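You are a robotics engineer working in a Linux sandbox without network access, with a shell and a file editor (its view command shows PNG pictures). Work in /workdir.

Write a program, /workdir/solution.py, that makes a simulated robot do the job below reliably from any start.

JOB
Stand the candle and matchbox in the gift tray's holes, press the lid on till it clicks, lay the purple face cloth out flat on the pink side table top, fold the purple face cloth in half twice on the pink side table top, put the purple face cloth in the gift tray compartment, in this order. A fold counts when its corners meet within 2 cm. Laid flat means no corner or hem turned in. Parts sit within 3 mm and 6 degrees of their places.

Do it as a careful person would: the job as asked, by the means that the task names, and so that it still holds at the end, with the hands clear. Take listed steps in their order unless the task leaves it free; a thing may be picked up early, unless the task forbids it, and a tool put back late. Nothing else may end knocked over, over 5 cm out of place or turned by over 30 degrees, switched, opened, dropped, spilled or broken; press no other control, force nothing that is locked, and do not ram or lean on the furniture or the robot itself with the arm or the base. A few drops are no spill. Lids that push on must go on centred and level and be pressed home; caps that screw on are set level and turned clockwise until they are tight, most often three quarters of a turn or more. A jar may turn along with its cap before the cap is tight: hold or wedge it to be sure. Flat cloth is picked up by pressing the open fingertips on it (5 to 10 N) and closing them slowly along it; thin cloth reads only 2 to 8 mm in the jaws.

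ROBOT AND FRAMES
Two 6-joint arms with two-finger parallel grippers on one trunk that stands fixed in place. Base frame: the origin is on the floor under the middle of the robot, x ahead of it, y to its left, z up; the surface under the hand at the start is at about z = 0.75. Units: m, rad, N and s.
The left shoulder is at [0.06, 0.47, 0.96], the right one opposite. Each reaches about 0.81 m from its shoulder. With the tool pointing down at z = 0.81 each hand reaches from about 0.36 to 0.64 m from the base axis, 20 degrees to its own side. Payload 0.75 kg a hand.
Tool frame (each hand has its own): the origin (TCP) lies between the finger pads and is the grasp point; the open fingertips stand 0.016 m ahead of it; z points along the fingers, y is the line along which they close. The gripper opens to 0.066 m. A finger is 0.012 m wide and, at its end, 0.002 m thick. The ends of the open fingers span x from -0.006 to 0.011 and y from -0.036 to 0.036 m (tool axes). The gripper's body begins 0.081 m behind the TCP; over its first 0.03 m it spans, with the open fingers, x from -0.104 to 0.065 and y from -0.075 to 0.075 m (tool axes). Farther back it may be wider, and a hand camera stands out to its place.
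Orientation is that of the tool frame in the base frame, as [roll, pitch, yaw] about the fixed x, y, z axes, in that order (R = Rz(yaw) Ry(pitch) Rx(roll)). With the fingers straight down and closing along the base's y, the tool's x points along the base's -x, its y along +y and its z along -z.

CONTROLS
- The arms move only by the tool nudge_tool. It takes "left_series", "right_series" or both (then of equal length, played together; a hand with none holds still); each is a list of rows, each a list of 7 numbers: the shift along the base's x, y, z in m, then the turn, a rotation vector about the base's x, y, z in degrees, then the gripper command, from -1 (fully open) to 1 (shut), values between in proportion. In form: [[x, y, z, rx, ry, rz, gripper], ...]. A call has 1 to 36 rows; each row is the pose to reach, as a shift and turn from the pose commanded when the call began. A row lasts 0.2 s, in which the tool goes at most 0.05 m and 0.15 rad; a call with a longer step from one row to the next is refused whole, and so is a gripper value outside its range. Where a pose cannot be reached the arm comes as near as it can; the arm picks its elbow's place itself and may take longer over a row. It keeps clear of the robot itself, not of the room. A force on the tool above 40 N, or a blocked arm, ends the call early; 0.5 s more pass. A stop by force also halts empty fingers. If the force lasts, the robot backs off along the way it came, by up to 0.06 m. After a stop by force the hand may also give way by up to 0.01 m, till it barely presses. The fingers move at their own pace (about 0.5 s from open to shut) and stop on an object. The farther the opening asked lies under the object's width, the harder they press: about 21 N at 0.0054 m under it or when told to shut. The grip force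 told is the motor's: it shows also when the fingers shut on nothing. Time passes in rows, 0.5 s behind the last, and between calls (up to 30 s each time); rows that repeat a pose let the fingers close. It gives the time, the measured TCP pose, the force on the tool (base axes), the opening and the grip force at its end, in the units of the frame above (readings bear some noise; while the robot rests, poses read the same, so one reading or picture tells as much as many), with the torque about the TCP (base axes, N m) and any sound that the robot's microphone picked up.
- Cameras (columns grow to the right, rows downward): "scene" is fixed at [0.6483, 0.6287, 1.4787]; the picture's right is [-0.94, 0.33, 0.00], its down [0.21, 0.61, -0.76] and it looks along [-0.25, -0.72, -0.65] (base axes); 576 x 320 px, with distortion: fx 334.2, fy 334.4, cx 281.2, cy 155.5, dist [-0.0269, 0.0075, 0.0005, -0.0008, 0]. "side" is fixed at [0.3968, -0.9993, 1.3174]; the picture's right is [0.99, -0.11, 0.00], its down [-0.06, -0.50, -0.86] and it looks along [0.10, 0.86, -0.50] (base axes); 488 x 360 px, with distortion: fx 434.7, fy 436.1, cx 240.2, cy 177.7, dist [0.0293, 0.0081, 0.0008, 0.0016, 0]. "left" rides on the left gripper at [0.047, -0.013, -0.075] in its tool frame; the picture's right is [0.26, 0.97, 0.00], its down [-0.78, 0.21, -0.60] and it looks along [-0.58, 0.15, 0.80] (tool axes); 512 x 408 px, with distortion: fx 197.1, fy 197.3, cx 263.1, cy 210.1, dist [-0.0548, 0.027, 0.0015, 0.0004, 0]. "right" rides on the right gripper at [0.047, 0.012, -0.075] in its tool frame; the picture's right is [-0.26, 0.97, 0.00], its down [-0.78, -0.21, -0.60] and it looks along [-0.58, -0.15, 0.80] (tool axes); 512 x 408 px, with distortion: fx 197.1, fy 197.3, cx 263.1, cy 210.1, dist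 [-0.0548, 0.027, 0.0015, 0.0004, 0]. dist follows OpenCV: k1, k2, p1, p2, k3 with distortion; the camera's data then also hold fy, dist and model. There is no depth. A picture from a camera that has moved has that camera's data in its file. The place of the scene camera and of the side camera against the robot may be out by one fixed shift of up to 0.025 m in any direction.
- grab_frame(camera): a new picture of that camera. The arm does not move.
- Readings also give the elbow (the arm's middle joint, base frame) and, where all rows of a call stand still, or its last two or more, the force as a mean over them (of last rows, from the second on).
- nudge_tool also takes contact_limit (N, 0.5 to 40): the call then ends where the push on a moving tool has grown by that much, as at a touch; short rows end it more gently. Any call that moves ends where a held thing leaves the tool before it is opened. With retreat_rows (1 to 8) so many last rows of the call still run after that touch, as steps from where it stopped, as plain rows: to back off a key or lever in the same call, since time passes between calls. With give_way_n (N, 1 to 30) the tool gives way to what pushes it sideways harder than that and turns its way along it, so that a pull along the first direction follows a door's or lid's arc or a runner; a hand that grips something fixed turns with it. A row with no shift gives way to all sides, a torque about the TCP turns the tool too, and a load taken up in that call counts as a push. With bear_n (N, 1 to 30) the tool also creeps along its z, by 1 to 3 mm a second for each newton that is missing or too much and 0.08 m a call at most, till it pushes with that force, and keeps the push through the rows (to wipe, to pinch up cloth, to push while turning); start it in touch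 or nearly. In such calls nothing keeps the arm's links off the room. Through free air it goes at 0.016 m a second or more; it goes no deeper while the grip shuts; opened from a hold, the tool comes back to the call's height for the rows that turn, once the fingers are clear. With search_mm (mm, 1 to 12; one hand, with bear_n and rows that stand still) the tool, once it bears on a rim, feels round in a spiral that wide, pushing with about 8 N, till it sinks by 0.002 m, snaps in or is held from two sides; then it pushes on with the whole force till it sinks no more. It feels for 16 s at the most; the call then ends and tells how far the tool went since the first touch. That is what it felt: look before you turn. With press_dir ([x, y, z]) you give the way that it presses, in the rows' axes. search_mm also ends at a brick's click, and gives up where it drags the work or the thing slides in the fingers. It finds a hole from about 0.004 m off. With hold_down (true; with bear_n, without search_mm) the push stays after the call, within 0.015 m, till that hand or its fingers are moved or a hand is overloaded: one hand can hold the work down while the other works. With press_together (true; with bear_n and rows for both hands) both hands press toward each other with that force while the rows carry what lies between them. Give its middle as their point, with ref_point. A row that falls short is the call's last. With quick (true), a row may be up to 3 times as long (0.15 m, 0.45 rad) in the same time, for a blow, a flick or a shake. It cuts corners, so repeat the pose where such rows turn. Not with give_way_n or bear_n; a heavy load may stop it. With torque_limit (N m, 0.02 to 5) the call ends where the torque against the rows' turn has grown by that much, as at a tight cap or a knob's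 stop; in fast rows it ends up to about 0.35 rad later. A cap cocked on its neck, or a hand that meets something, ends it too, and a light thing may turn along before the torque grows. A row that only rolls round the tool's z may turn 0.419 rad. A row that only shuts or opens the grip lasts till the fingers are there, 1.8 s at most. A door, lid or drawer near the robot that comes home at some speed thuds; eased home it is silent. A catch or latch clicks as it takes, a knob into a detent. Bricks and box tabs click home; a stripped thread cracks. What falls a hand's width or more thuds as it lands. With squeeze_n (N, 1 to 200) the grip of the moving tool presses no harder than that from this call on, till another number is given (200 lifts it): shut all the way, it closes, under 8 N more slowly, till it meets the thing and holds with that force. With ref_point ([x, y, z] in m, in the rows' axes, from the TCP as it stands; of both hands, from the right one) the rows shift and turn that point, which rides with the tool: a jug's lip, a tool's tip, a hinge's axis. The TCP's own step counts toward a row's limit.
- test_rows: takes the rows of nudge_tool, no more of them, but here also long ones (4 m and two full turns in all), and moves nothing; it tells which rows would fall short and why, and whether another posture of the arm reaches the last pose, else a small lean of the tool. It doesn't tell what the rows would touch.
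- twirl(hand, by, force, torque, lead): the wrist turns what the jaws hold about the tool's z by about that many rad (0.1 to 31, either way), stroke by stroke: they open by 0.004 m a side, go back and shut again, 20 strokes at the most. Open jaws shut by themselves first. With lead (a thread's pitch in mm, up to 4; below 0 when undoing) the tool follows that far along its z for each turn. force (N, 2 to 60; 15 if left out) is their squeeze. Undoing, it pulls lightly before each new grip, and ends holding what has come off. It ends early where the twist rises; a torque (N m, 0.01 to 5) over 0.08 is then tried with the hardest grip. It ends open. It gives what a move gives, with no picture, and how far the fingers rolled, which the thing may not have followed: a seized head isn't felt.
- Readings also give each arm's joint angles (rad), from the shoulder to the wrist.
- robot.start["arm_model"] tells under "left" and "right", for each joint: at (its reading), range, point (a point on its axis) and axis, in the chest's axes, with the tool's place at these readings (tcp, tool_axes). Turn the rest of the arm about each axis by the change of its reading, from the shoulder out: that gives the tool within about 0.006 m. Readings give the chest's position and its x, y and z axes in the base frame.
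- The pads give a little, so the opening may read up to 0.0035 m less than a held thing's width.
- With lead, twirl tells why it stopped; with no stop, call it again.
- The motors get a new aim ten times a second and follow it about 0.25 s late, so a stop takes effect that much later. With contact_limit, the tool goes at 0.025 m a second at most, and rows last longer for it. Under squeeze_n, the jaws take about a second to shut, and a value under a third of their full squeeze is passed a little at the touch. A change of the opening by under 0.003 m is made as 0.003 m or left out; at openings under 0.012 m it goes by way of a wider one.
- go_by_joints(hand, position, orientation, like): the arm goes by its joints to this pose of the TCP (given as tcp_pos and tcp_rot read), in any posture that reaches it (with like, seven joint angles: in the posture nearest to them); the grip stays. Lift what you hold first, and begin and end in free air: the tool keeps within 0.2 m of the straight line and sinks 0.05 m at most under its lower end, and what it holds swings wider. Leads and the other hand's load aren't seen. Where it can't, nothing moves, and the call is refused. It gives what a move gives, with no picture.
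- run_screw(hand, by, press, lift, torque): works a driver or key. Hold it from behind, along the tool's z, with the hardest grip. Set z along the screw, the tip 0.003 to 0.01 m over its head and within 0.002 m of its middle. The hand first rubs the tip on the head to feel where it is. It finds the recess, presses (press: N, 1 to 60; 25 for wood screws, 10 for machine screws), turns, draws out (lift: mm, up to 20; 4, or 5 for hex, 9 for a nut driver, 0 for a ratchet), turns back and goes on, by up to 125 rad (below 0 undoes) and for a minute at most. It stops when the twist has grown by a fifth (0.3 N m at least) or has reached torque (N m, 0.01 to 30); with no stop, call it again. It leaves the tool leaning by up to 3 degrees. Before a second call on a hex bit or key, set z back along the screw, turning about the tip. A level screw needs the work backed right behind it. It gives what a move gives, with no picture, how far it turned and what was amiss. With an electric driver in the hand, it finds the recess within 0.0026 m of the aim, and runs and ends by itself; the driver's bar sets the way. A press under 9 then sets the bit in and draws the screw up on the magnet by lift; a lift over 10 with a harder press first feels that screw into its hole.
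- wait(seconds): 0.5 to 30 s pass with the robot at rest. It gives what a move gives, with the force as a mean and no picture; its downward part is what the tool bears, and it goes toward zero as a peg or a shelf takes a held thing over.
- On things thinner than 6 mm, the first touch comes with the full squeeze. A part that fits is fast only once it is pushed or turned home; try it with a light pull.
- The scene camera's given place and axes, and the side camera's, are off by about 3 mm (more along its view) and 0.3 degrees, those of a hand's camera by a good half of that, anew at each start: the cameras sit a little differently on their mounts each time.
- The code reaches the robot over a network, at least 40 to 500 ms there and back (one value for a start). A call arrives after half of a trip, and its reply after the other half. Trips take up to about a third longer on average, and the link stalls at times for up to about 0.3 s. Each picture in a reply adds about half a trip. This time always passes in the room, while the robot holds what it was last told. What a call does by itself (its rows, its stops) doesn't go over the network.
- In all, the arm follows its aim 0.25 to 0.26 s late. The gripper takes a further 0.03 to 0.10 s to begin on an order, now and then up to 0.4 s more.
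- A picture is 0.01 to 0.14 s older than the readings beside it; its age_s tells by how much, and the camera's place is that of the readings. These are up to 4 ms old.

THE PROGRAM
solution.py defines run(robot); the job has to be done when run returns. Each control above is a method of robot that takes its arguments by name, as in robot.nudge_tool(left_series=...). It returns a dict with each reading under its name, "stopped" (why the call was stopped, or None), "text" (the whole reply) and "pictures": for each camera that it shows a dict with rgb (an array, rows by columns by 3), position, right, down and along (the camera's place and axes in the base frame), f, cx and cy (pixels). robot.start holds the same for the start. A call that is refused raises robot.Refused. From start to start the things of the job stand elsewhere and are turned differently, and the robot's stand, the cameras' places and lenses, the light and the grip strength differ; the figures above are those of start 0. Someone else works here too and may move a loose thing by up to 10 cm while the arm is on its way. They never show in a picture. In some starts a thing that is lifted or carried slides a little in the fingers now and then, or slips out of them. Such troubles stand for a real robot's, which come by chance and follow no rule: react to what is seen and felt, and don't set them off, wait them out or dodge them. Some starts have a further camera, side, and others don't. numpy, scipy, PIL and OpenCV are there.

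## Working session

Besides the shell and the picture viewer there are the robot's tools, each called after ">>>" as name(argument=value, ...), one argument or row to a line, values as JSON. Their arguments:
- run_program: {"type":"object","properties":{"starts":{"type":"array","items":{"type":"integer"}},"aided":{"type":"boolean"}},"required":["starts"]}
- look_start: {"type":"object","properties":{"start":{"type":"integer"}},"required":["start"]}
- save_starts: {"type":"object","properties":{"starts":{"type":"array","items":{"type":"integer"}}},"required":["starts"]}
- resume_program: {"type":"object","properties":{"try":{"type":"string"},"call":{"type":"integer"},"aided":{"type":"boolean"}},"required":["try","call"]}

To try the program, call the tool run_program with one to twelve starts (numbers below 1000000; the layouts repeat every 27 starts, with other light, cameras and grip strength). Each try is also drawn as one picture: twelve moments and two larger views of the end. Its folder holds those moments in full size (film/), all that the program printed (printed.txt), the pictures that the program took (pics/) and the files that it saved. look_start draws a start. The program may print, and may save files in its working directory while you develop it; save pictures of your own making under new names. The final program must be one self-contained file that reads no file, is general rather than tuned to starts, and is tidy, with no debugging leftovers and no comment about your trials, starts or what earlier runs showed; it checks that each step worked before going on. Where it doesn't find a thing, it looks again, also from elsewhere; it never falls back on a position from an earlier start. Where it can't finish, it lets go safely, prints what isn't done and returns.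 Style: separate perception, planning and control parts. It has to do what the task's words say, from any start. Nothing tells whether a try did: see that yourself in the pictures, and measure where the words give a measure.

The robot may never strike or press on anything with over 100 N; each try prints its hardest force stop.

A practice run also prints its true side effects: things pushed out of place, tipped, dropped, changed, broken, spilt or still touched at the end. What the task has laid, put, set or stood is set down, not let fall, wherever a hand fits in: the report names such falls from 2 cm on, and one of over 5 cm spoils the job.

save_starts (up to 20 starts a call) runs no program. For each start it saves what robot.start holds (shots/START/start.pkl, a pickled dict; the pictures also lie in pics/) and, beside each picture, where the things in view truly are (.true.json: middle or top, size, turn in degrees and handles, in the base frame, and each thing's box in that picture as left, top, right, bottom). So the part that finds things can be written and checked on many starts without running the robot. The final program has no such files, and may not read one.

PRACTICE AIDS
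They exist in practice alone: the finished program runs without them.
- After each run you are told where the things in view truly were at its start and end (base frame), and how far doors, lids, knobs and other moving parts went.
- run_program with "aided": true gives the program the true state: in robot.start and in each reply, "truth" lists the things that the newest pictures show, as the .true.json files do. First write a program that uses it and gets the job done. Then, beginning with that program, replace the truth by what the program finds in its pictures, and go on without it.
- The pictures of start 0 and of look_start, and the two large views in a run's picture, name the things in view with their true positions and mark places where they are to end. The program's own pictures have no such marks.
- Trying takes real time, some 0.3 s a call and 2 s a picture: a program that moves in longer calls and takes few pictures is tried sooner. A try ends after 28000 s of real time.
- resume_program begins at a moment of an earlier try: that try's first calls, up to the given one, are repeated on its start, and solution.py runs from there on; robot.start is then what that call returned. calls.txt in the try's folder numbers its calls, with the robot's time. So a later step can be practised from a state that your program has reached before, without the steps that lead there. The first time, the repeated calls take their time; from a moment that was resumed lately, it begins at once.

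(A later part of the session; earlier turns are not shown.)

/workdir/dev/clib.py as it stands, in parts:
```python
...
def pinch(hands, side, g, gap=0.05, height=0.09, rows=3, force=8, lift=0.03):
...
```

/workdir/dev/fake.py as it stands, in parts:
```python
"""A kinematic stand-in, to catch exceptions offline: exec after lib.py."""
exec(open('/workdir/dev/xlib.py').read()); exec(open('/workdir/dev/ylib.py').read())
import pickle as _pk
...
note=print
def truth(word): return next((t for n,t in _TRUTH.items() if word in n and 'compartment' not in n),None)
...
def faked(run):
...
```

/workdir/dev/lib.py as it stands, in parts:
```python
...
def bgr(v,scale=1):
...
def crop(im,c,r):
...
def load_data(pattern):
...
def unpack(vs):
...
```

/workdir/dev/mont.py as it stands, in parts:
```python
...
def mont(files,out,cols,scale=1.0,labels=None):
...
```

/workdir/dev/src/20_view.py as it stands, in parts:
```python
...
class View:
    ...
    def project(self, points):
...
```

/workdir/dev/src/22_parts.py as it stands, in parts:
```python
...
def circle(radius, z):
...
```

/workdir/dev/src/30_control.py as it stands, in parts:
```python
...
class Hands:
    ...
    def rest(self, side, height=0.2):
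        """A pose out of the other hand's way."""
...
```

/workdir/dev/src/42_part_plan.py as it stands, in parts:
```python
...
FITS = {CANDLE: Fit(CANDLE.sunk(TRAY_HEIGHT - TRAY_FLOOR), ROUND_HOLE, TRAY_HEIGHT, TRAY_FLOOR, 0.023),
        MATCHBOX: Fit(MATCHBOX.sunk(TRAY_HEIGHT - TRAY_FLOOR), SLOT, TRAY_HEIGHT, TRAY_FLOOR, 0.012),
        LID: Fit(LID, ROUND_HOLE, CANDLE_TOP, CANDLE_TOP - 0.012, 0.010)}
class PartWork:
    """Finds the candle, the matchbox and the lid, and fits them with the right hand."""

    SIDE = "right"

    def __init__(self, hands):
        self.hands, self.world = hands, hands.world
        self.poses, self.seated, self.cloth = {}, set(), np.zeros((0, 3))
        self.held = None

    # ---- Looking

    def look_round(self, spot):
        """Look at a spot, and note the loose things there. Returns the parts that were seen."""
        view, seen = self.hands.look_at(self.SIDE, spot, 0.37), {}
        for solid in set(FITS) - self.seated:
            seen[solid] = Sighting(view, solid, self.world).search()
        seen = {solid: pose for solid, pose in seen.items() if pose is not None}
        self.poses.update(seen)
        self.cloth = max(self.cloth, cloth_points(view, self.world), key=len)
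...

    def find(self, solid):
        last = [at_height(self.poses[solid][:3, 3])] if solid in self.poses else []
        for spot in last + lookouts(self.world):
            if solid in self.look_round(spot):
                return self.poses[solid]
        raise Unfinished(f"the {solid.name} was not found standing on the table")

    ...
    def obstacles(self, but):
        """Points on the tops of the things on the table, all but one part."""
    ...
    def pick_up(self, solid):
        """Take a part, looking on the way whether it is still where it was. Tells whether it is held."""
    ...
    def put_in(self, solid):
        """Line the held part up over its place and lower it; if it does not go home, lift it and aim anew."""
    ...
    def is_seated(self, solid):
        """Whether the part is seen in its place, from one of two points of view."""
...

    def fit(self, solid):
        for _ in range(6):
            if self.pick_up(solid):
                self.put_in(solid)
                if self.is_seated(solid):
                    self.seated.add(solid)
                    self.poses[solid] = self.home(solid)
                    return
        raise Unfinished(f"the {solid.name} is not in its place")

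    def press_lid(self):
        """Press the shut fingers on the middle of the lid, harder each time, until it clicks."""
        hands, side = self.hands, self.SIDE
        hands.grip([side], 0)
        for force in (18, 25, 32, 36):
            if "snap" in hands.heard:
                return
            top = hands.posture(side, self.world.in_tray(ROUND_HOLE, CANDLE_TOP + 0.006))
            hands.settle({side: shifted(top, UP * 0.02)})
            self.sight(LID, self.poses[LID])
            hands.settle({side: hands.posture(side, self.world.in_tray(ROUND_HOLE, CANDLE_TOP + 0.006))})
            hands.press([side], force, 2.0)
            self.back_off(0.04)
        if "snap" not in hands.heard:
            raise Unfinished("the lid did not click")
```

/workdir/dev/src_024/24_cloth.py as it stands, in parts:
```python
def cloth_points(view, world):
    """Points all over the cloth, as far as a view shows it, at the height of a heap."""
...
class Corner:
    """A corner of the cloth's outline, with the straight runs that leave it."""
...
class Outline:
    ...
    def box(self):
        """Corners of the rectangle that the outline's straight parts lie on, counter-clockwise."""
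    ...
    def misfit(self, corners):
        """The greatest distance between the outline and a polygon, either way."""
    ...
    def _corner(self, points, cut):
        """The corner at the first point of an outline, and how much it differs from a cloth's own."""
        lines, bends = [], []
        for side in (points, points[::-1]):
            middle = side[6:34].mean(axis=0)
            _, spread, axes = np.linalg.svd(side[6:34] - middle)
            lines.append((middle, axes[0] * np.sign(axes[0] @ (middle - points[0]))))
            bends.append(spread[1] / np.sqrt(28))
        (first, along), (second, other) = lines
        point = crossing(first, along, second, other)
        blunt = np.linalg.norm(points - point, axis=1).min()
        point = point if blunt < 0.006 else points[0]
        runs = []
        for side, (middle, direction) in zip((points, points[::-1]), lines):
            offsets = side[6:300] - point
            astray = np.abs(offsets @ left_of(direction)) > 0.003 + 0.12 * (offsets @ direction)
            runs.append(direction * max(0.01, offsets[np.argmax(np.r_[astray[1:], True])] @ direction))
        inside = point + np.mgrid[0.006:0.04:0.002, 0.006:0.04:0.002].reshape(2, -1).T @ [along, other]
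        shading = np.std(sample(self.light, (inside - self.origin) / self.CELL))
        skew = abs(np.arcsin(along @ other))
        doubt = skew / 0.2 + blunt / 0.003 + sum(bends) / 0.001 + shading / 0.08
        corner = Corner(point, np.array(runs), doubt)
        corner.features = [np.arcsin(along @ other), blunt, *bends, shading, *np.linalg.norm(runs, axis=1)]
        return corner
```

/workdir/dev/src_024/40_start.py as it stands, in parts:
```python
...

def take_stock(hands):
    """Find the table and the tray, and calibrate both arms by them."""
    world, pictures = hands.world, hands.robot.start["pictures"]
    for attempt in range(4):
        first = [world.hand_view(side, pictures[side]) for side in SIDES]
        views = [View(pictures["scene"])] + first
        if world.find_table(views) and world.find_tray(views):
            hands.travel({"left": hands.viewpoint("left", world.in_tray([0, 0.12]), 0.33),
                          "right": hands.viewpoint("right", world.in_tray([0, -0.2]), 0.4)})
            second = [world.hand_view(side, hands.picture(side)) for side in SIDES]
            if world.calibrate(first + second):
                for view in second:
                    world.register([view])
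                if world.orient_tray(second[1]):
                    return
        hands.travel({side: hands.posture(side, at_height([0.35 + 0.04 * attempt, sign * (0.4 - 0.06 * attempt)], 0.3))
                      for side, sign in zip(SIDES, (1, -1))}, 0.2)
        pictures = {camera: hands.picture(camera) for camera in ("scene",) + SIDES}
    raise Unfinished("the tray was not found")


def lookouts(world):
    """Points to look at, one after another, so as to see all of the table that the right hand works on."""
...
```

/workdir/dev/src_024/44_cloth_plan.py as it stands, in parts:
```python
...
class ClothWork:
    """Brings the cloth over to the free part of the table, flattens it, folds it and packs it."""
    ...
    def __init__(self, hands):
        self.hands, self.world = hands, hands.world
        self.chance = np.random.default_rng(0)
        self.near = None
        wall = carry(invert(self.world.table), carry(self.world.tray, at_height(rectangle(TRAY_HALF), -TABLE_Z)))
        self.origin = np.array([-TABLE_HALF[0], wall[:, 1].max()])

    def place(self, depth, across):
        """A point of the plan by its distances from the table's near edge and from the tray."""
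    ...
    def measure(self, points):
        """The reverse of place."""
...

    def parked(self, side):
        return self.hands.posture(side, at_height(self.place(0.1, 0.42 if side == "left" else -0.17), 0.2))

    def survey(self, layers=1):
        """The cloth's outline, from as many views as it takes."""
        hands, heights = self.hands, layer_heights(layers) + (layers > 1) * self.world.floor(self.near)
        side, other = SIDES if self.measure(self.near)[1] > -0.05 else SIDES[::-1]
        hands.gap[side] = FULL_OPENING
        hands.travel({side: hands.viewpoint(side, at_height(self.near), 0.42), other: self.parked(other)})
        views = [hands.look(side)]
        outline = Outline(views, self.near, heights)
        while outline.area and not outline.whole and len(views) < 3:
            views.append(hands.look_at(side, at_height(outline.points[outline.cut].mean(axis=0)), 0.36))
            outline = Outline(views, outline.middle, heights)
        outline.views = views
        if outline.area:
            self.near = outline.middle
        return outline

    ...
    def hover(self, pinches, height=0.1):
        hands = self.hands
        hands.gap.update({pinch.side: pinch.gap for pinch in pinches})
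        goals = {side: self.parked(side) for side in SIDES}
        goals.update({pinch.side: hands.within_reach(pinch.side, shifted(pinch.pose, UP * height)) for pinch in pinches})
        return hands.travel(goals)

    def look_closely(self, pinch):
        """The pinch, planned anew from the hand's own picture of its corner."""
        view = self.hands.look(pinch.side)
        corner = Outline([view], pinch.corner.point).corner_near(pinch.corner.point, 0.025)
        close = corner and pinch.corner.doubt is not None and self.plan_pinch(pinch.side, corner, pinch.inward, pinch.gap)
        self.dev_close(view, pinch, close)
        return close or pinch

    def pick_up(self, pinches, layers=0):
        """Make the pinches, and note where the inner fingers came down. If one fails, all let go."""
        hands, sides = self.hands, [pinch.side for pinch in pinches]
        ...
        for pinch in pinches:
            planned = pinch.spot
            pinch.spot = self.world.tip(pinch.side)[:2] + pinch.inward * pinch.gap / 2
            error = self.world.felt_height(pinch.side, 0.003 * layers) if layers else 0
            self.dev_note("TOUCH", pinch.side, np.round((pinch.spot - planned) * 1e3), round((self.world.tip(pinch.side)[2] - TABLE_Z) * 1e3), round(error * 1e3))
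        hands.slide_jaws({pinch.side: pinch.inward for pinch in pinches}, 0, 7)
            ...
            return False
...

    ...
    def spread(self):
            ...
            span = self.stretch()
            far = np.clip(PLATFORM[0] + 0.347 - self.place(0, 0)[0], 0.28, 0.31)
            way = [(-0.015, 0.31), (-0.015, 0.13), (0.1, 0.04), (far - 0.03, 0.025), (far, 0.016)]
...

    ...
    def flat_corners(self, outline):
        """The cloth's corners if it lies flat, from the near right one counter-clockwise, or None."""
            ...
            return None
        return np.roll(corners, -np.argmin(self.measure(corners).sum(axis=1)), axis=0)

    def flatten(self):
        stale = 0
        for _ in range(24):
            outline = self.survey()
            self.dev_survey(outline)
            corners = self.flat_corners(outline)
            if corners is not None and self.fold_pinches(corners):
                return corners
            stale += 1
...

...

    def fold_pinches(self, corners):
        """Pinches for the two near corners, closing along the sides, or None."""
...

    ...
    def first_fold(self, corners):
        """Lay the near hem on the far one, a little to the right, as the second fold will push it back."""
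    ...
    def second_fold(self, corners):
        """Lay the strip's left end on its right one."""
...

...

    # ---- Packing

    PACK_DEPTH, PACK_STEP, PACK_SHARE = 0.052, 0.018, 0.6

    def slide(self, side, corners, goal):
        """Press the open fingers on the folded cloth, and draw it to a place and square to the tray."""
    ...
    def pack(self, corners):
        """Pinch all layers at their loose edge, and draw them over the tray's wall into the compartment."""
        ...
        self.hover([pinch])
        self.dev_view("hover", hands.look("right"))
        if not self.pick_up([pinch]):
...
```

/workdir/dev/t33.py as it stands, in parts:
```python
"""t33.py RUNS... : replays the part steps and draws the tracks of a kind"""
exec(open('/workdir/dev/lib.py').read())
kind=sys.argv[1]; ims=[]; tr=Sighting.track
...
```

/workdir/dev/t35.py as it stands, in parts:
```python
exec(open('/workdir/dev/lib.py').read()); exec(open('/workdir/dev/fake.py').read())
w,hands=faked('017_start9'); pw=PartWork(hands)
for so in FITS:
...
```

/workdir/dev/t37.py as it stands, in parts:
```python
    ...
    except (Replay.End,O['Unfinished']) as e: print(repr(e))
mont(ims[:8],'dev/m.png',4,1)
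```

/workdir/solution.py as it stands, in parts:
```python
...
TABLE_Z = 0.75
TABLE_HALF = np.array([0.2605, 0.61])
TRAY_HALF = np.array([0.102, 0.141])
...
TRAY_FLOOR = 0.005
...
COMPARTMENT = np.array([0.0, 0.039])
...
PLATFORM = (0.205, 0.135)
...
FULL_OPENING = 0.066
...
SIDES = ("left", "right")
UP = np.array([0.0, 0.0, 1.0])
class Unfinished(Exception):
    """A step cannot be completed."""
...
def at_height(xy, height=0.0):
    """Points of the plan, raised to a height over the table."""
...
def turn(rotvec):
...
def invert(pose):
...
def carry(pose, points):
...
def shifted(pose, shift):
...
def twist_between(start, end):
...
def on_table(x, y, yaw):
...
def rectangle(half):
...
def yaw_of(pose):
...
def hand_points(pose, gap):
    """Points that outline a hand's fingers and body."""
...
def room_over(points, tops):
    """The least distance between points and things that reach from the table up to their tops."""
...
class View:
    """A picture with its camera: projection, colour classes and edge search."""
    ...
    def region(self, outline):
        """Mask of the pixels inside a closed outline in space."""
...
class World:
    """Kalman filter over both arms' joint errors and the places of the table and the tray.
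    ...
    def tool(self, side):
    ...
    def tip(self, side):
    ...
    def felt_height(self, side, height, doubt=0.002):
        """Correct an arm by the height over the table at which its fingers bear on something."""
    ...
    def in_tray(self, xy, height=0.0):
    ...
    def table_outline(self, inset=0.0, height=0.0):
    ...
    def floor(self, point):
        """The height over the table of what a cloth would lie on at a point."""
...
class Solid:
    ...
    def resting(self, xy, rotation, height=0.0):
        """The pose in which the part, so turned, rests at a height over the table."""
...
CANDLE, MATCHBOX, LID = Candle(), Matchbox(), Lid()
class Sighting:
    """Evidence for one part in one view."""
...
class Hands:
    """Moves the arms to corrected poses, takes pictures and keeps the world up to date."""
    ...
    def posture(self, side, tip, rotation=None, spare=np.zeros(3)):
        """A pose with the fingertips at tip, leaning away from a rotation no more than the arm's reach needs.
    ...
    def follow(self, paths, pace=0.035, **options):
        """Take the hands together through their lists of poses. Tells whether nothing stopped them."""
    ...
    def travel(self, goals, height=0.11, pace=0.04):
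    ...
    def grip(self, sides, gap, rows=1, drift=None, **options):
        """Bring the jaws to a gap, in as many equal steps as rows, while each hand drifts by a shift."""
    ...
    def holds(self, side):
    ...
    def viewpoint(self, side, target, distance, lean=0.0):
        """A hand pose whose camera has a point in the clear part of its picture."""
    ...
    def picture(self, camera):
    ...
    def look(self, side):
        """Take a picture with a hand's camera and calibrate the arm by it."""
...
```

View /workdir/start0/pics/000_scene.png

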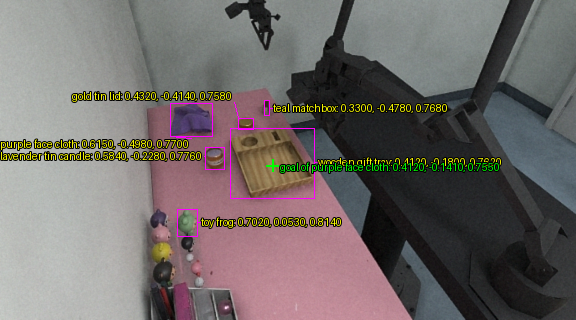

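```bash
cd /workdir && python3 - <<'EOF'
import re
p='dev/src/44_cloth_plan.py'; s=open(p).read()
# development hooks go to the dev layer
s=s.replace('''        self.near = None
        wall = carry(invert(self.world.table), carry(self.world.tray, at_height(rectangle(TRAY_HALF), -TABLE_Z)))
        self.origin = np.array([-TABLE_HALF[0], wall[:, 1].max()])
''','''        self.near = self.stack = None

    @property
    def origin(self):
        wall = carry(invert(self.world.table) @ self.world.tray, np.c_[rectangle(TRAY_HALF), np.zeros(4)])
        return np.array([-TABLE_HALF[0], wall[:, 1].max()])
''')
s=s.replace('''    def parked(self, side):
        return self.hands.posture(side, at_height(self.place(0.1, 0.42 if side == "left" else -0.17), 0.2))

''','''    def find(self):
        """Look for the cloth from one place after another."""
        spots = [("right", spot) for spot in lookouts(self.world)] + [("left", at_height(self.place(0.15, 0.2)))]
        for side, spot in [("scene", None)] + spots:
            if side in SIDES:
                view = self.view_from_above(side, spot)
            else:
                view = View(self.hands.picture(side))
                view.table = view.region(self.world.table_outline())
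            points = cloth_points(view, self.world)
            if len(points):
                self.near = points[:, :2].mean(axis=0)
                yield
        raise Unfinished("the cloth was not found")

    def view_from_above(self, side, spot):
        hands, other = self.hands, SIDES[side == "left"]
        hands.gap[side] = FULL_OPENING
        hands.travel({side: hands.viewpoint(side, at_height(spot), 0.42), other: hands.rest(other)})
        return hands.look(side)

''')
s=s.replace('''        side, other = SIDES if self.measure(self.near)[1] > -0.05 else SIDES[::-1]
        hands.gap[side] = FULL_OPENING
        hands.travel({side: hands.viewpoint(side, at_height(self.near), 0.42), other: self.parked(other)})
        views = [hands.look(side)]
''','''        side = "left" if self.measure(self.near)[1] > -0.05 else "right"
        views = [self.view_from_above(side, self.near)]
''')
s=s.replace("        outline.views = views\n","")
s=s.replace("self.parked(side)","self.hands.rest(side)")
s=s.replace('''        self.dev_close(view, pinch, close)
''','')
s=s.replace('''            planned = pinch.spot
''','').replace('''            error = self.world.felt_height(pinch.side, 0.003 * layers) if layers else 0
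''','''            if layers:
                self.world.felt_height(pinch.side, 0.003 * layers)
''')
s=re.sub(r' *self\.dev_(note|stage|survey)\(.*\n','',s)
s=s.replace('''self.dev_view("hover", hands.look("right"))''','hands.look("right")')
s=s.replace("far = np.clip(PLATFORM[0] + 0.347 - self.place(0, 0)[0], 0.28, 0.31)","far = np.clip(PLATFORM[0] + 0.3 - self.place(0, 0)[0], 0.268, 0.275)")
s=s.replace('''        stale = 0
        for _ in range(24):
            outline = self.survey()
            corners = self.flat_corners(outline)
            if corners is not None and self.fold_pinches(corners):
                return corners
''','''        """Work the cloth until it lies flat where it can be folded. Returns its corners."""
        stale, search = 0, self.find()
        for _ in range(30):
            outline = self.near is not None and self.survey()
            if not outline or outline.area < 0.004:
                next(search)
                continue
            corners = self.flat_corners(outline)
            if corners is not None and self.has_room(corners):
                return corners
''')
s=s.replace("        return np.roll(corners, -np.argmin(self.measure(corners).sum(axis=1)), axis=0)\n","        return self.in_order(corners)\n")
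s=s.replace('''    # ---- Looking
''','''    def in_order(self, corners):
        """Counter-clockwise corners, beginning with the near right one."""
        return np.roll(corners, -np.argmin(self.measure(corners).sum(axis=1)), axis=0)

    # ---- Looking
''')
s=s.replace('''    def fold_pinches(self, corners):''','''    def has_room(self, corners):
        """Whether the hands can take the near corners and lay them on the far ones."""
        return np.all(self.measure(corners[1:3])[:, 0] < [0.33, 0.308]) and self.fold_pinches(corners) is not None

    def fold_pinches(self, corners):''')
s=s.replace('''    # ---- Packing
''','''    def folded_corners(self, layers):
        """The corners of the cloth's outline if that fits a neat stack of so many layers, else None."""
        outline = self.survey(layers)
        if not outline.whole:
            return None
        corners = self.in_order(outline.box())
        sides = np.linalg.norm(corners - np.roll(corners, -1, axis=0), axis=1)
        expected = np.tile([0.141, 0.275 if layers == 2 else 0.147], 2)
        return corners if np.abs(sides - expected).max() < 0.02 and outline.misfit(corners) < 0.025 else None

    def fold(self):
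        """Lay the cloth out and fold it twice, beginning again if a fold turns out badly."""
        for _ in range(8):
            self.first_fold(self.flatten())
            strip = self.folded_corners(2)
            if strip is not None:
                self.second_fold(strip)
                self.stack = self.folded_corners(4)
                if self.stack is not None:
                    return
        raise Unfinished("the folds did not come out neatly")

    # ---- Packing
''')
s=s.replace("PACK_DEPTH, PACK_STEP, PACK_SHARE = 0.052, 0.018, 0.6","PACK_DEPTH, PACK_STEP, PACK_SHARE = 0.052, 0.018, 0.65")
s+='''
    def stow(self):
        """Bring the folded cloth into the compartment."""
        for _ in range(3):
            self.slide("left", self.stack, self.place(self.measure(self.world.in_tray(COMPARTMENT)[:2])[0], 0.118))
            self.stack = self.folded_corners(4)
            if self.stack is not None:
                self.pack(self.stack)
                self.stack = self.folded_corners(4)
            if self.stack is None:
                self.fold()
            elif all(self.world.floor(corner) == TRAY_FLOOR for corner in self.stack):
                return
        raise Unfinished("the cloth is not in the compartment")
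'''
open(p,'w').write(s)
p='dev/src/24_cloth.py'; s=open(p).read()
s=s.replace('''        corner = Corner(point, np.array(runs), doubt)
        corner.features = [np.arcsin(along @ other), blunt, *bends, shading, *np.linalg.norm(runs, axis=1)]
        return corner
''','''        return Corner(point, np.array(runs), doubt)
''')
open(p,'w').write(s)
p='dev/src/42_part_plan.py'; s=open(p).read()
s=s.replace('''        hands.grip([side], 0)
        for force in''','''        hands.grip([side], 0)
        for force in''')
s=s.replace('''    def fit(self, solid):
        for _ in range(6):''','''    def fit(self, solid):
        """Put a part in its place, and see that it is there."""
        self.hands.heard = ""
        for _ in range(6):''')
s=s.replace('''    def find(self, solid):''','''    def take_stock(self):
        self.hands.travel({"left": self.hands.rest("left")})
        for spot in lookouts(self.world)[:2]:
            self.look_round(spot)

    def find(self, solid):''')
open(p,'w').write(s)
p='dev/src/40_start.py'; s=open(p).read()
s=s.replace("def take_stock(hands):","def get_bearings(hands):")
open(p,'w').write(s)
open('dev/src/50_run.py','w').write('''def withdraw(hands):
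    """Set down whatever is held, and take the hands clear of the work."""
    for side in SIDES:
        if hands.holds(side):
            hands.follow({side: [shifted(hands.world.tool(side), UP * (TABLE_Z - hands.world.tip(side)[2]))]}, contact_limit=8)
            hands.grip([side], FULL_OPENING, 3)
    hands.travel({side: hands.rest(side) for side in SIDES}, 0.15)


def run(robot):
    hands = Hands(robot, World(robot.start))
    parts, cloth = PartWork(hands), ClothWork(hands)
    steps = [("find the tray", lambda: get_bearings(hands)),
             ("look over the table", parts.take_stock),
             ("stand the candle in its hole", lambda: parts.fit(CANDLE)),
             ("stand the matchbox in its slot", lambda: parts.fit(MATCHBOX)),
             ("put the lid on", lambda: parts.fit(LID)),
             ("press the lid home", parts.press_lid),
             ("lay the cloth out and fold it twice", cloth.fold),
             ("put the cloth in the compartment", cloth.stow)]
    for done, (_, step) in enumerate(steps):
        try:
            step()
        except (Unfinished, robot.Refused) as trouble:
            print(f"Stopped: {trouble}. Not done: {'; '.join(name for name, _ in steps[done:])}.")
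            break
    withdraw(hands)
''')
EOF
cat > dev/wlib.py <<'EOF'
def spy(cls, name, after=None, before=None):
    f = getattr(cls, name)
    def g(self, *a, **k):
        if before: before(self, *a, **k)
        r = f(self, *a, **k)
        if after: after(self, r, *a, **k)
        return r
    setattr(cls, name, g)
def mm(v, d=0): return str(np.round(np.asarray(v) * 1e3, d).tolist()).replace('.0,', ',').replace('.0]', ']').replace(' ', '').replace('-0,', '0,').replace('-0]', '0]')
def aided(): return truth('gift tray') is not None
def tr_rel(word):
    t, y = truth(word), truth('gift tray')
    if t is None: return np.zeros(3), dict(tilt=0, yaw=0)
    return carry(invert(on_table(*y['centre'][:2], np.radians(y['yaw'] + 90))), np.array(t['centre'])), t
def _T(): return np.array(truth('cloth')['own_corners']) if aided() else np.zeros((4, 3))
def spread4():
    T = _T(); return round(float(np.linalg.norm(T[:, None, :2] - T[:, :2], axis=2).max() * 1e3))
def rel(cw):
    T = _T()[cw.idx]; T = np.c_[cw.measure(T[:, :2]) - cw.measure(T[1, :2]), T[:, 2] - 0.75]
    return ' '.join(mm(T[k]) for k in (0, 3, 2))
DATA = []
def keep(tag, views, cw):
    DATA.append((tag, [dict(rgb=cv2.imencode('.png', v.rgb)[1], pose=v.pose, focal=v.focal, centre=v.centre, dist=v.distortion, hidden=np.packbits(v.hidden)) for v in views], np.array(cw.near),
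                 dict(truth('cloth') or {}, idx=getattr(cw, 'idx', None), n=cw.hands.robot.n, tray=cw.world.tray, table=cw.world.table, true_tray=truth('gift tray'))))
    _pk.dump(DATA, open('data.pkl', 'wb'))
spy(Outline, '__init__', lambda s, r, views, *a: setattr(s, 'views', list(views)))
spy(Sighting, 'track', lambda s, r, pose, *a: note('TRACK', s.solid.name, 'tray %.2f' % getattr(s.view, 'tray_match', -1), None if r is None else (mm(twist_between(pose, r), 1), 'est-true', mm(carry(invert(s.world.tray), r[:3, 3]) - tr_rel(s.solid.name)[0], 1))))
spy(Sighting, 'in_jaws', lambda s, r, pose, tool: note('JAWS' if np.abs(twist_between(pose, r) * [1, 1, 1, .04, .04, .04]).max() < 0.003 else 'R SLIP', s.solid.name, mm(twist_between(invert(tool) @ pose, invert(tool) @ r)[[0, 2, 4]], 1), 'est-true', mm(carry(invert(s.world.tray), r[:3, 3]) - tr_rel(s.solid.name)[0], 1)))
spy(PartWork, 'plan_grasp', lambda s, r, solid, pose: note('GRASP', solid.name, 'lean %.2f yaw %.0f gap %.3f room %.3f' % (np.arccos(-r[0][2, 2]), np.degrees(yaw_of(r[0])), r[1], room_over(hand_points(*r), s.obstacles(solid)))))
spy(PartWork, 'pick_up', lambda s, r, solid: r or note('R nopick', solid.name, s.hands.robot.n))
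spy(PartWork, 'is_home', lambda s, r, solid: r or note('R nothome', solid.name, s.hands.robot.n))
spy(PartWork, 'set_aside', lambda s, r, solid: note('R aside', solid.name, s.hands.robot.n))
spy(PartWork, 'is_seated', lambda s, r, solid: note('R', solid.name, '' if r else 'NOT', s.hands.robot.n, mm(tr_rel(solid.name)[0] - np.r_[FITS[solid].place, 0]), round(tr_rel(solid.name)[1]['tilt'])))
spy(PartWork, 'press_lid', lambda s, r: note('R click', s.hands.robot.n))
spy(World, 'refind_tray', lambda s, r, view, o: note('R refind %.2f' % view.tray_match))
spy(Hands, 'settle', lambda s, r, goals, *a: note('SETTLED', *[mm(twist_between(s.world.tool(h), g), 1) for h, g in goals.items()]))
def _survey(s, o, layers=1):
    keep('survey%d' % layers, o.views, s); c = truth('cloth') or {}
    note('SURVEY', layers, len(o.views), c.get('lies_open'), c.get('top_z'), mm(s.measure(_T()[:, :2]).ravel()), mm(np.linalg.norm(o.box() - np.roll(o.box(), 1, 0), axis=1)) + ' %.1f' % (o.misfit(o.box()) * 1e3) if o.whole else '')
spy(ClothWork, 'survey', _survey)
def _flat(s, corners):
    T0 = _T(); s.idx = [np.argmin(np.linalg.norm(T0[:, :2] - c, axis=1)) for c in corners]
    note('R FLAT', s.hands.robot.n, (truth('cloth') or {}).get('lies_open'), mm(s.measure(corners)[[0, 2]].ravel()))
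spy(ClothWork, 'flatten', _flat)
def _folded(s, r, layers):
    T = _T()[s.idx]; e = s.measure(T[[0, 3], :2]) - s.measure(T[[1, 2], :2])
    note('R', s.stage, '' if r is not None else 'NO', *([mm(e[0]), mm(e[1])] if layers == 2 else [rel(s), spread4()] if s.stage != 'slide' else [spread4()]))
spy(ClothWork, 'folded_corners', _folded)
for _n in ('first_fold', 'second_fold', 'slide', 'pack'):
    spy(ClothWork, _n, before=lambda s, *a, n=_n: setattr(s, 'stage', n.replace('_fold', '')))
spy(ClothWork, 'pick_up', lambda s, r, pinches, *a: note('R w' if getattr(s, 'stage', '') == 'pack' else 'PINCH', r, mm([s.world.opening[p.side] for p in pinches], 1)))
spy(ClothWork, 'stretch', lambda s, r: note('STRETCH', mm(r)))
spy(ClothWork, 'recover', before=lambda s: note('LOST'))
spy(ClothWork, 'stow', lambda s, r: note('R at', mm(np.array((truth('cloth') or dict(centre=[0, 0]))['centre'][:2]) - s.world.in_tray(COMPARTMENT)[:2]), s.hands.robot.n))
EOF
cat > dev/e14.py <<'EOF'
def _closeups(s, r, layers):
    if r is None or s.stage == 'slide': return
    for side, k in ((('right', 1), ('left', 2)) if layers == 2 else (('right', 1),) if s.stage == 'pack' else (('right', 1), ('left', 1))):
        o = SIDES[side == 'left']; s.hands.gap[side] = FULL_OPENING
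        s.hands.travel({side: s.hands.viewpoint(side, at_height(r[k], 0.01), 0.17), o: s.hands.rest(o)})
        keep('close ' + s.stage + ' ' + side, [s.hands.look(side)], s)
spy(ClothWork, 'folded_corners', _closeups)
EOF
cat > dev/rr.sh <<'EOF'
for d in runs/$1_start$2*; do echo "== ${d#runs/}: $(grep -hE "^R |STOP|Error" $d/trace.txt | sed -E 's/^  (#[0-9]+).*(STOP.{40}).*/\1 \2/; s/^R //; s/  / /g' | grep -v "STOP the held" | tr '\n' '|' | sed 's/|FLAT/\n  FLAT/g')"; done
EOF
sed -i 's/take_stock(hands)/get_bearings(hands)/' dev/t33.py; python3 dev/build.py dev/wlib.py dev/e14.py && python3 -m pyflakes solution.py 2>/dev/null | head; cat > dev/t38.py <<'EOF'
exec(open('/workdir/dev/lib.py').read())
src=open('/workdir/dev/fake.py').read().replace("exec(open('/workdir/dev/xlib.py').read()); exec(open('/workdir/dev/ylib.py').read())","exec(open('/workdir/dev/xlib.py').read())")
exec(src); exec(open('/workdir/dev/wlib.py').read()); keep=lambda *a:None
w,hands=faked('017_start9'); pw=PartWork(hands)
for so in FITS:
    t=truth(so.name); pw.poses[so]=so.resting(t['centre'][:2],turn(UP*np.radians(t['yaw'])))
Sighting.track=lambda s,p,*a:p; Sighting.in_jaws=lambda s,p,*a:p; note=lambda *a:None
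pw.take_stock(); pw.find=lambda so:pw.poses[so]; World.refind_tray=lambda *a:None; View.tray_match=1
for so,wd in ((CANDLE,0.055),(MATCHBOX,0.014),(LID,0.056)):
    hands.robot.width=wd; print(pw.pick_up(so),hands.robot.n); pw.put_in(so); print(pw.is_seated(so),hands.robot.n,hands.robot.short)
hands.robot.width=0.004; cw=ClothWork(hands); next(cw.find()); print(cw.near); o=cw.survey()
c=np.array([cw.place(*p) for p in ((0.025,0.04),(0.3,0.04),(0.3,0.31),(0.025,0.31))]); cw.idx=[0,1,2,3]; print(cw.has_room(c)); cw.first_fold(c); cw.folded_corners(2)
c=np.array([cw.place(*p) for p in ((0.16,0.04),(0.3,0.04),(0.3,0.31),(0.16,0.31))]); cw.second_fold(c)
c=np.array([cw.place(*p) for p in ((0.16,0.04),(0.3,0.04),(0.3,0.18),(0.16,0.18))]); cw.slide('left',c,cw.place(0.14,0.118)); cw.pack(c); withdraw(hands); print(hands.robot.short)
EOF
sed -i 's/^pw.take_stock(); pw.find=lambda so:pw.poses\[so\]; World.refind_tray=lambda \*a:None; View.tray_match=1/View.tray_match=1; P=dict(pw.poses); pw.take_stock(); pw.poses=P; pw.find=lambda so:pw.poses[so]/' dev/t38.py; python3 dev/t38.py 2>&1 | tail -20
```

```text
2047 lines
calibrate True
orient True [ 0.53 -0.06 -0.    0.41 -0.18 -0.  ] {'name': 'wooden gift tray', 'centre': [0.412, -0.18, 0.762], 'size': [0.282, 0.204, 0.024], 'yaw': -90.0, 'tilt': 0, 'foot_top_z': [0.75, 0.774]}
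[ 0.53 -0.06  0.    0.41 -0.18 -0.  ]
True 21
True 39 []
True 53
True 73 []
True 89
True 229 []
[ 0.54 -0.5 ]
True
[]
```

>>> run_program(
  starts=[18,22,2,10],
  aided=true,
)

```text
start 18: the program ran to its end; ended at 505 s after 298 calls; force stops 0; side effects: none; picture: runs/025_start18/film.png
truly, at the start (base frame, m): lavender tin candle middle [0.615, -0.088, 0.776], turned 7.0 degrees; teal matchbox middle [0.627, -0.298, 0.768], turned 114.0 degrees; gold tin lid middle [0.604, -0.207, 0.758], turned 0.0 degrees; purple face cloth middle [0.515, -0.473, 0.771], its own corners [[0.521, -0.395, 0.753], [0.464, -0.477, 0.753], [0.53, -0.614, 0.753], [0.598, -0.395, 0.754]], 34% lying open; pink side table top top [0.533, -0.058, 0.75], turned -90.0 degrees; gift tray compartment top [0.412, -0.141, 0.755], turned -90.0 degrees; curled wax shaving middle [0.402, 0.618, 0.751], turned 21.0 degrees; curled wax shaving middle [0.41, 0.611, 0.751], turned 33.0 degrees; curled wax shaving middle [0.378, 0.615, 0.751], turned 53.0 degrees; curled wax shaving middle [0.413, 0.597, 0.751], turned 50.0 degrees; candle tin middle [0.337, 0.639, 0.763], turned -90.0 degrees; curled wax shaving middle [0.415, 0.586, 0.751], turned 45.0 degrees; curled wax shaving middle [0.409, 0.63, 0.751], turned 43.0 degrees; curled wax shaving middle [0.374, 0.627, 0.751], turned 78.0 degrees; curled wax shaving middle [0.377, 0.579, 0.751], turned -2.0 degrees; curled wax shaving middle [0.424, 0.619, 0.751], turned 107.0 degrees
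truly, at the end (base frame, m): lavender tin candle middle [0.455, -0.277, 0.781], turned -1.0 degrees; teal matchbox middle [0.357, -0.278, 0.773], turned -89.0 degrees; gold tin lid middle [0.455, -0.277, 0.802], turned 2.0 degrees; purple face cloth middle [0.41, -0.14, 0.768], its own corners [[0.468, -0.213, 0.763], [0.464, -0.215, 0.768], [0.473, -0.198, 0.782], [0.471, -0.211, 0.758]], 26% lying open; pink side table top top [0.533, -0.058, 0.75], turned -90.0 degrees; gift tray compartment top [0.412, -0.139, 0.755], turned -89.0 degrees; wooden gift tray middle [0.412, -0.178, 0.762], turned -89.0 degrees; small film bag middle [0.493, 0.506, 0.752]; pink table drawer middle [0.427, 0.387, 0.675], slid to 0.0 (shut 0.0, open 0.21); steel tweezers middle [0.318, 0.592, 0.754], turned 1.0 degrees; snow globe middle [0.669, 0.475, 0.894], turned -90.0 degrees; white thread spool middle [0.646, 0.402, 0.778], turned -90.0 degrees; boxed eraser middle [0.656, 0.356, 0.782], turned -94.0 degrees; clear craft case lid middle [0.681, 0.341, 0.82], turned to -0.0 degrees (shut 0.0, open 170.0); pink bauble middle [0.655, 0.28, 0.785], turned -90.0 degrees; teal mini stamp middle [0.663, 0.399, 0.782], turned -90.0 degrees
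truly, parts that move: pink table drawer slides from 0 (shut) to 210 (open) mm: 0 at the start, 0 to 0 on the way, 0 at the end; clear craft case lid turns from 0 (shut) to 170 (open) degrees: -0 at the start, -0 to -0 on the way, -0 at the end; upper organiser drawer slides from 0 (shut) to 62 (open) mm: 0 at the start, 0 to 0 on the way, 0 at the end; bright pink case lid turns from 0 (shut) to 170 (open) degrees: 0 at the start, 0 to 0 on the way, 0 at the end; pale pink case lid turns from 0 (shut) to 170 (open) degrees: 0 at the start, 0 to 0 on the way, 0 at the end; tweezers leaf turns from 6 (shut) to 0 (open) degrees: -0 at the start, -0 to -0 on the way, -0 at the end
calls 298 real 709

start 22: the program ran to its end; ended at 381 s after 252 calls; force stops 1, the hardest at 40 N; side effects: none; picture: runs/025_start22/film.png
truly, at the start (base frame, m): lavender tin candle middle [0.574, -0.143, 0.776], turned -25.0 degrees; teal matchbox middle [0.619, -0.243, 0.768], turned 100.0 degrees; gold tin lid middle [0.396, -0.371, 0.758], turned -178.0 degrees; purple face cloth middle [0.537, -0.473, 0.771], its own corners [[0.537, -0.395, 0.753], [0.484, -0.482, 0.753], [0.572, -0.611, 0.753], [0.607, -0.388, 0.754]], 33% lying open; pink side table top top [0.533, -0.058, 0.75], turned -90.0 degrees; gift tray compartment top [0.412, -0.141, 0.755], turned -90.0 degrees; wooden gift tray middle [0.412, -0.18, 0.762], turned -90.0 degrees; toy frog middle [0.702, 0.053, 0.814], turned -104.0 degrees; toy mouse middle [0.708, 0.104, 0.803], turned -104.0 degrees; toy crab middle [0.698, 0.176, 0.797], turned -98.0 degrees; toy duck middle [0.71, 0.138, 0.792], turned -98.0 degrees; toy owl middle [0.762, 0.051, 0.846], turned -104.0 degrees
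truly, at the end (base frame, m): lavender tin candle middle [0.451, -0.278, 0.781], turned -25.0 degrees; teal matchbox middle [0.354, -0.277, 0.773], turned 89.0 degrees; gold tin lid middle [0.451, -0.278, 0.802], turned -165.0 degrees; purple face cloth middle [0.418, -0.134, 0.767], its own corners [[0.472, -0.201, 0.758], [0.464, -0.203, 0.776], [0.469, -0.216, 0.769], [0.468, -0.215, 0.758]], 27% lying open; pink side table top top [0.533, -0.058, 0.75], turned -90.0 degrees; gift tray compartment top [0.411, -0.139, 0.755], turned -91.0 degrees; wooden gift tray middle [0.411, -0.178, 0.762], turned -91.0 degrees; small film bag middle [0.494, 0.506, 0.752]; snow globe middle [0.67, 0.475, 0.894], turned -90.0 degrees; steel tweezers middle [0.318, 0.592, 0.754], turned 1.0 degrees; white thread spool middle [0.647, 0.402, 0.778], turned -90.0 degrees; tweezers leaf middle [0.305, 0.6, 0.755], turned to -0.0 degrees (shut 6.0, open 0.0); boxed eraser middle [0.656, 0.356, 0.782], turned -94.0 degrees; clear craft case lid middle [0.681, 0.341, 0.82], turned to -0.0 degrees (shut 0.0, open 170.0); pink bauble middle [0.655, 0.28, 0.785], turned -90.0 degrees; teal mini stamp middle [0.663, 0.399, 0.782], turned -90.0 degrees
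truly, parts that move: tweezers leaf turns from 6 (shut) to 0 (open) degrees: -0 at the start, -0 to -0 on the way, -0 at the end; clear craft case lid turns from 0 (shut) to 170 (open) degrees: -0 at the start, -0 to -0 on the way, -0 at the end; upper organiser drawer slides from 0 (shut) to 62 (open) mm: 0 at the start, 0 to 0 on the way, 0 at the end; bright pink case lid turns from 0 (shut) to 170 (open) degrees: 0 at the start, 0 to 0 on the way, 0 at the end; pale pink case lid turns from 0 (shut) to 170 (open) degrees: 0 at the start, 0 to 0 on the way, 0 at the end; lower organiser drawer slides from 0 (shut) to 62 (open) mm: 0 at the start, 0 to 0 on the way, 0 at the end; pink table drawer slides from 0 (shut) to 210 (open) mm: 0 at the start, 0 to 0 on the way, 0 at the end
calls 252 real 512

start 2: the program ran to its end; ended at 342 s after 254 calls; force stops 0; side effects: none; picture: runs/025_start2/film.png
truly, at the start (base frame, m): lavender tin candle middle [0.577, -0.106, 0.776], turned 156.0 degrees; teal matchbox middle [0.417, -0.405, 0.768], turned 165.0 degrees; gold tin lid middle [0.588, -0.258, 0.758], turned 160.0 degrees; purple face cloth middle [0.511, -0.474, 0.771], its own corners [[0.517, -0.407, 0.753], [0.452, -0.481, 0.753], [0.551, -0.613, 0.753], [0.572, -0.386, 0.754]], 33% lying open; pink side table top top [0.533, -0.058, 0.75], turned -90.0 degrees; gift tray compartment top [0.412, -0.141, 0.755], turned -90.0 degrees; wooden gift tray middle [0.412, -0.18, 0.762], turned -90.0 degrees; toy frog middle [0.702, 0.053, 0.814], turned -104.0 degrees; toy mouse middle [0.708, 0.104, 0.803], turned -104.0 degrees; toy crab middle [0.698, 0.176, 0.797], turned -98.0 degrees; toy duck middle [0.71, 0.138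, 0.792], turned -98.0 degrees; toy lamb middle [0.698, 0.212, 0.796], turned -98.0 degrees; toy owl middle [0.762, 0.051, 0.846], turned -104.0 degrees; toy pig middle [0.761, 0.099, 0.847], turned -104.0 degrees; pink bauble middle [0.655, 0.28, 0.785], turned -90.0 degrees; clear display stand middle [0.734, 0.126, 0.783], turned -90.0 degrees
truly, at the end (base frame, m): lavender tin candle middle [0.456, -0.275, 0.781], turned 146.0 degrees; teal matchbox middle [0.358, -0.276, 0.773], turned -89.0 degrees; gold tin lid middle [0.457, -0.275, 0.803], turned 166.0 degrees; purple face cloth middle [0.411, -0.131, 0.768], its own corners [[0.47, -0.204, 0.763], [0.475, -0.199, 0.769], [0.478, -0.184, 0.781], [0.468, -0.2, 0.758]], 26% lying open; pink side table top top [0.533, -0.058, 0.75], turned -90.0 degrees; gift tray compartment top [0.413, -0.138, 0.755], turned -90.0 degrees; wooden gift tray middle [0.414, -0.177, 0.762], turned -90.0 degrees; small film bag middle [0.494, 0.506, 0.752]; pink table drawer middle [0.427, 0.387, 0.675], slid to 0.0 (shut 0.0, open 0.21); steel tweezers middle [0.318, 0.592, 0.754], turned 1.0 degrees; tweezers leaf middle [0.305, 0.6, 0.755], turned to -0.0 degrees (shut 6.0, open 0.0); snow globe middle [0.67, 0.475, 0.894], turned -90.0 degrees; white thread spool middle [0.647, 0.402, 0.778], turned -90.0 degrees; boxed eraser middle [0.656, 0.356, 0.782], turned -94.0 degrees; clear craft case lid middle [0.681, 0.341, 0.82], turned to -0.0 degrees (shut 0.0, open 170.0); pink bauble middle [0.655, 0.28, 0.785], turned -90.0 degrees
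truly, parts that move: pink table drawer slides from 0 (shut) to 210 (open) mm: 0 at the start, 0 to 0 on the way, 0 at the end; tweezers leaf turns from 6 (shut) to 0 (open) degrees: -0 at the start, -0 to -0 on the way, -0 at the end; clear craft case lid turns from 0 (shut) to 170 (open) degrees: -0 at the start, -0 to -0 on the way, -0 at the end; upper organiser drawer slides from 0 (shut) to 62 (open) mm: 0 at the start, 0 to 0 on the way, 0 at the end; bright pink case lid turns from 0 (shut) to 170 (open) degrees: 0 at the start, 0 to 0 on the way, 0 at the end; pale pink case lid turns from 0 (shut) to 170 (open) degrees: 0 at the start, 0 to 0 on the way, 0 at the end
calls 254 real 516

start 10: the program ran to its end; ended at 458 s after 322 calls; force stops 0; side effects: none; picture: runs/025_start10/film.png
truly, at the start (base frame, m): lavender tin candle middle [0.572, -0.059, 0.776], turned -2.0 degrees; teal matchbox middle [0.33, -0.413, 0.768], turned -153.0 degrees; gold tin lid middle [0.536, -0.3, 0.758], turned 99.0 degrees; purple face cloth middle [0.452, -0.496, 0.772], its own corners [[0.476, -0.423, 0.756], [0.398, -0.486, 0.753], [0.435, -0.637, 0.753], [0.548, -0.442, 0.755]], 33% lying open; pink side table top top [0.483, -0.058, 0.75], turned -90.0 degrees; gift tray compartment top [0.362, -0.141, 0.755], turned -90.0 degrees; pink glass bead middle [0.394, 0.567, 0.757], turned -50.0 degrees; green glass bead middle [0.413, 0.587, 0.756], turned -10.0 degrees; purple glass bead middle [0.428, 0.574, 0.756], turned 50.0 degrees; yellow glass bead middle [0.425, 0.609, 0.756], turned -70.0 degrees; green resin bow middle [0.394, 0.593, 0.752], turned -110.0 degrees; cream glass bead middle [0.44, 0.604, 0.755], turned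 30.0 degrees; green paint tube cap middle [0.607, 0.579, 0.911], turned 178.0 degrees; brown resin bow middle [0.408, 0.61, 0.752], turned -15.0 degrees; grey glass bead middle [0.424, 0.626, 0.756], turned -90.0 degrees; black resin bow middle [0.445, 0.586, 0.752], turned 10.0 degrees
truly, at the end (base frame, m): lavender tin candle middle [0.403, -0.276, 0.781], turned -11.0 degrees; teal matchbox middle [0.305, -0.276, 0.773], turned -90.0 degrees; gold tin lid middle [0.403, -0.276, 0.802], turned 111.0 degrees; purple face cloth middle [0.361, -0.127, 0.768], its own corners [[0.422, -0.191, 0.765], [0.421, -0.208, 0.766], [0.429, -0.187, 0.783], [0.42, -0.187, 0.758]], 27% lying open; pink side table top top [0.483, -0.058, 0.75], turned -90.0 degrees; gift tray compartment top [0.362, -0.138, 0.755], turned -90.0 degrees; wooden gift tray middle [0.362, -0.177, 0.762], turned -90.0 degrees; small film bag middle [0.443, 0.506, 0.752]; snow globe middle [0.619, 0.475, 0.894], turned -90.0 degrees; steel tweezers middle [0.268, 0.592, 0.754], turned 1.0 degrees; white thread spool middle [0.596, 0.402, 0.778], turned -90.0 degrees; tweezers leaf middle [0.255, 0.601, 0.755], turned to -0.0 degrees (shut 6.0, open 0.0); boxed eraser middle [0.606, 0.356, 0.782], turned -94.0 degrees; clear craft case lid middle [0.631, 0.341, 0.82], turned to -0.0 degrees (shut 0.0, open 170.0); pink bauble middle [0.605, 0.28, 0.785], turned -90.0 degrees; teal mini stamp middle [0.613, 0.399, 0.782], turned -90.0 degrees
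truly, parts that move: tweezers leaf turns from 6 (shut) to 0 (open) degrees: -0 at the start, -0 to -0 on the way, -0 at the end; clear craft case lid turns from 0 (shut) to 170 (open) degrees: -0 at the start, -0 to -0 on the way, -0 at the end; upper organiser drawer slides from 0 (shut) to 62 (open) mm: 0 at the start, 0 to 0 on the way, 0 at the end; bright pink case lid turns from 0 (shut) to 170 (open) degrees: 0 at the start, 0 to 0 on the way, 0 at the end; pale pink case lid turns from 0 (shut) to 170 (open) degrees: 0 at the start, 0 to 0 on the way, 0 at the end
calls 322 real 680
```

```bash
cd /workdir && cp -r dev/src dev/src_025 && sh dev/rr.sh 025 && cat > dev/t39.py <<'EOF'
"""close-ups with the true corners"""
exec(open('/workdir/dev/lib.py').read()); ims=[]
for tag,vs,near,c in load_data(sys.argv[1]):
    if sys.argv[2] in tag:
        v=unpack(vs)[0]; T=np.array(c['own_corners'])[c['idx']]
        P=c['tray']@invert(on_table(*c['true_tray']['centre'][:2],np.radians(c['true_tray']['yaw']+90))) if 0 else np.eye(4)
        uv=v.project(carry(P,T)); k=[0,1] if 'first right' in tag else [2,3] if 'first left' in tag else [0,1,2,3]
        im=bgr(v,3); im=np.uint8(np.clip(im*1.5,0,255))
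        for j in k: cv2.putText(im,str(j),tuple(np.int32(uv[j]*3)+[3,-3]),0,0.4,(0,255,255),1); cv2.circle(im,tuple(np.int32(uv[j]*3)),2,(0,255,255),-1)
        im=crop(im,uv[k].mean(0)*3,200); cv2.putText(im,tag,(4,14),0,0.45,(255,255,255),1); ims.append(im)
mont(ims[:16],'dev/m.png',4,1)
EOF
python3 dev/t39.py '025*' 'close s'; cp dev/m.png dev/m2.png; python3 dev/t39.py '025*' 'close p'; python3 -c "
import cv2,numpy as np
a,b=cv2.imread('/workdir/dev/m2.png'),cv2.imread('/workdir/dev/m.png'); cv2.imwrite('/workdir/dev/m.png',np.vstack([a[:800],b[:400]]))"
```

```text
== 025_start10: candle 51 [1,0,31] 0|matchbox 84 [-1,0,23] 0|lid 113 [-1,1,53] 0|click 121
  FLAT 190 1.0 [23,34,292,314]|first NO [-13,3] [-9,-16]
  FLAT 256 1.0 [30,26,276,328]|first [-16,7] [-7,-9]|second [0,1,12] [2,-11,10] [5,6,29] 17|slide 19|w True [8.4]|pack [2,-4,15] [1,-21,16] [9,0,33] 22|at [3,16] 321|
== 025_start18: SLIP candle [2.3,-3.2,39.9] est-true [-1.1,-1.3,2.1]|candle 45 [0,0,31] 0|SLIP matchbox [3.5,-6,125] est-true [-1.6,-4.7,3.8]|nothome matchbox 73|matchbox 102 [0,0,23] 0|lid 130 [-1,0,53] 0|click 140|#152 STOP stopped in row 17 (right hand): the hel
  FLAT 233 1.0 [24,11,304,280]|first [-5,1] [-11,-5]|second [-2,1,9] [-8,-4,13] [1,11,27] 17|slide 17|w True [13.2]|pack [-3,-2,13] [-7,-4,18] [2,13,32] 19|at [-3,-3] 297|
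== 025_start2: candle 50 [0,0,31] 0|matchbox 78 [0,0,23] 0|lid 113 [0,1,53] 0|click 122
  FLAT 189 1.0 [26,11,273,313]|first [-5,0] [-5,-9]|second [-2,0,12] [4,5,16] [1,14,29] 14|slide 15|w True [11.2]|pack [2,-4,13] [7,1,19] [10,16,31] 22|at [2,8] 253|
== 025_start22: nopick candle 16|candle 48 [0,1,31] 0|matchbox 82 [1,-1,23] 0|lid 108 [1,0,53] 0|click 116
  FLAT 184 1.0 [3,86,306,334]|first [-12,-7] [7,-13]|second [-10,-7,7] [-10,-8,22] [-16,2,24] 16|slide 16|#242 STOP stopped in row 2 (right hand): the forc|w True [10.3]|pack [-4,-14,8] [-3,-15,19] [-8,-2,26] 15|at [3,11] 251|
```

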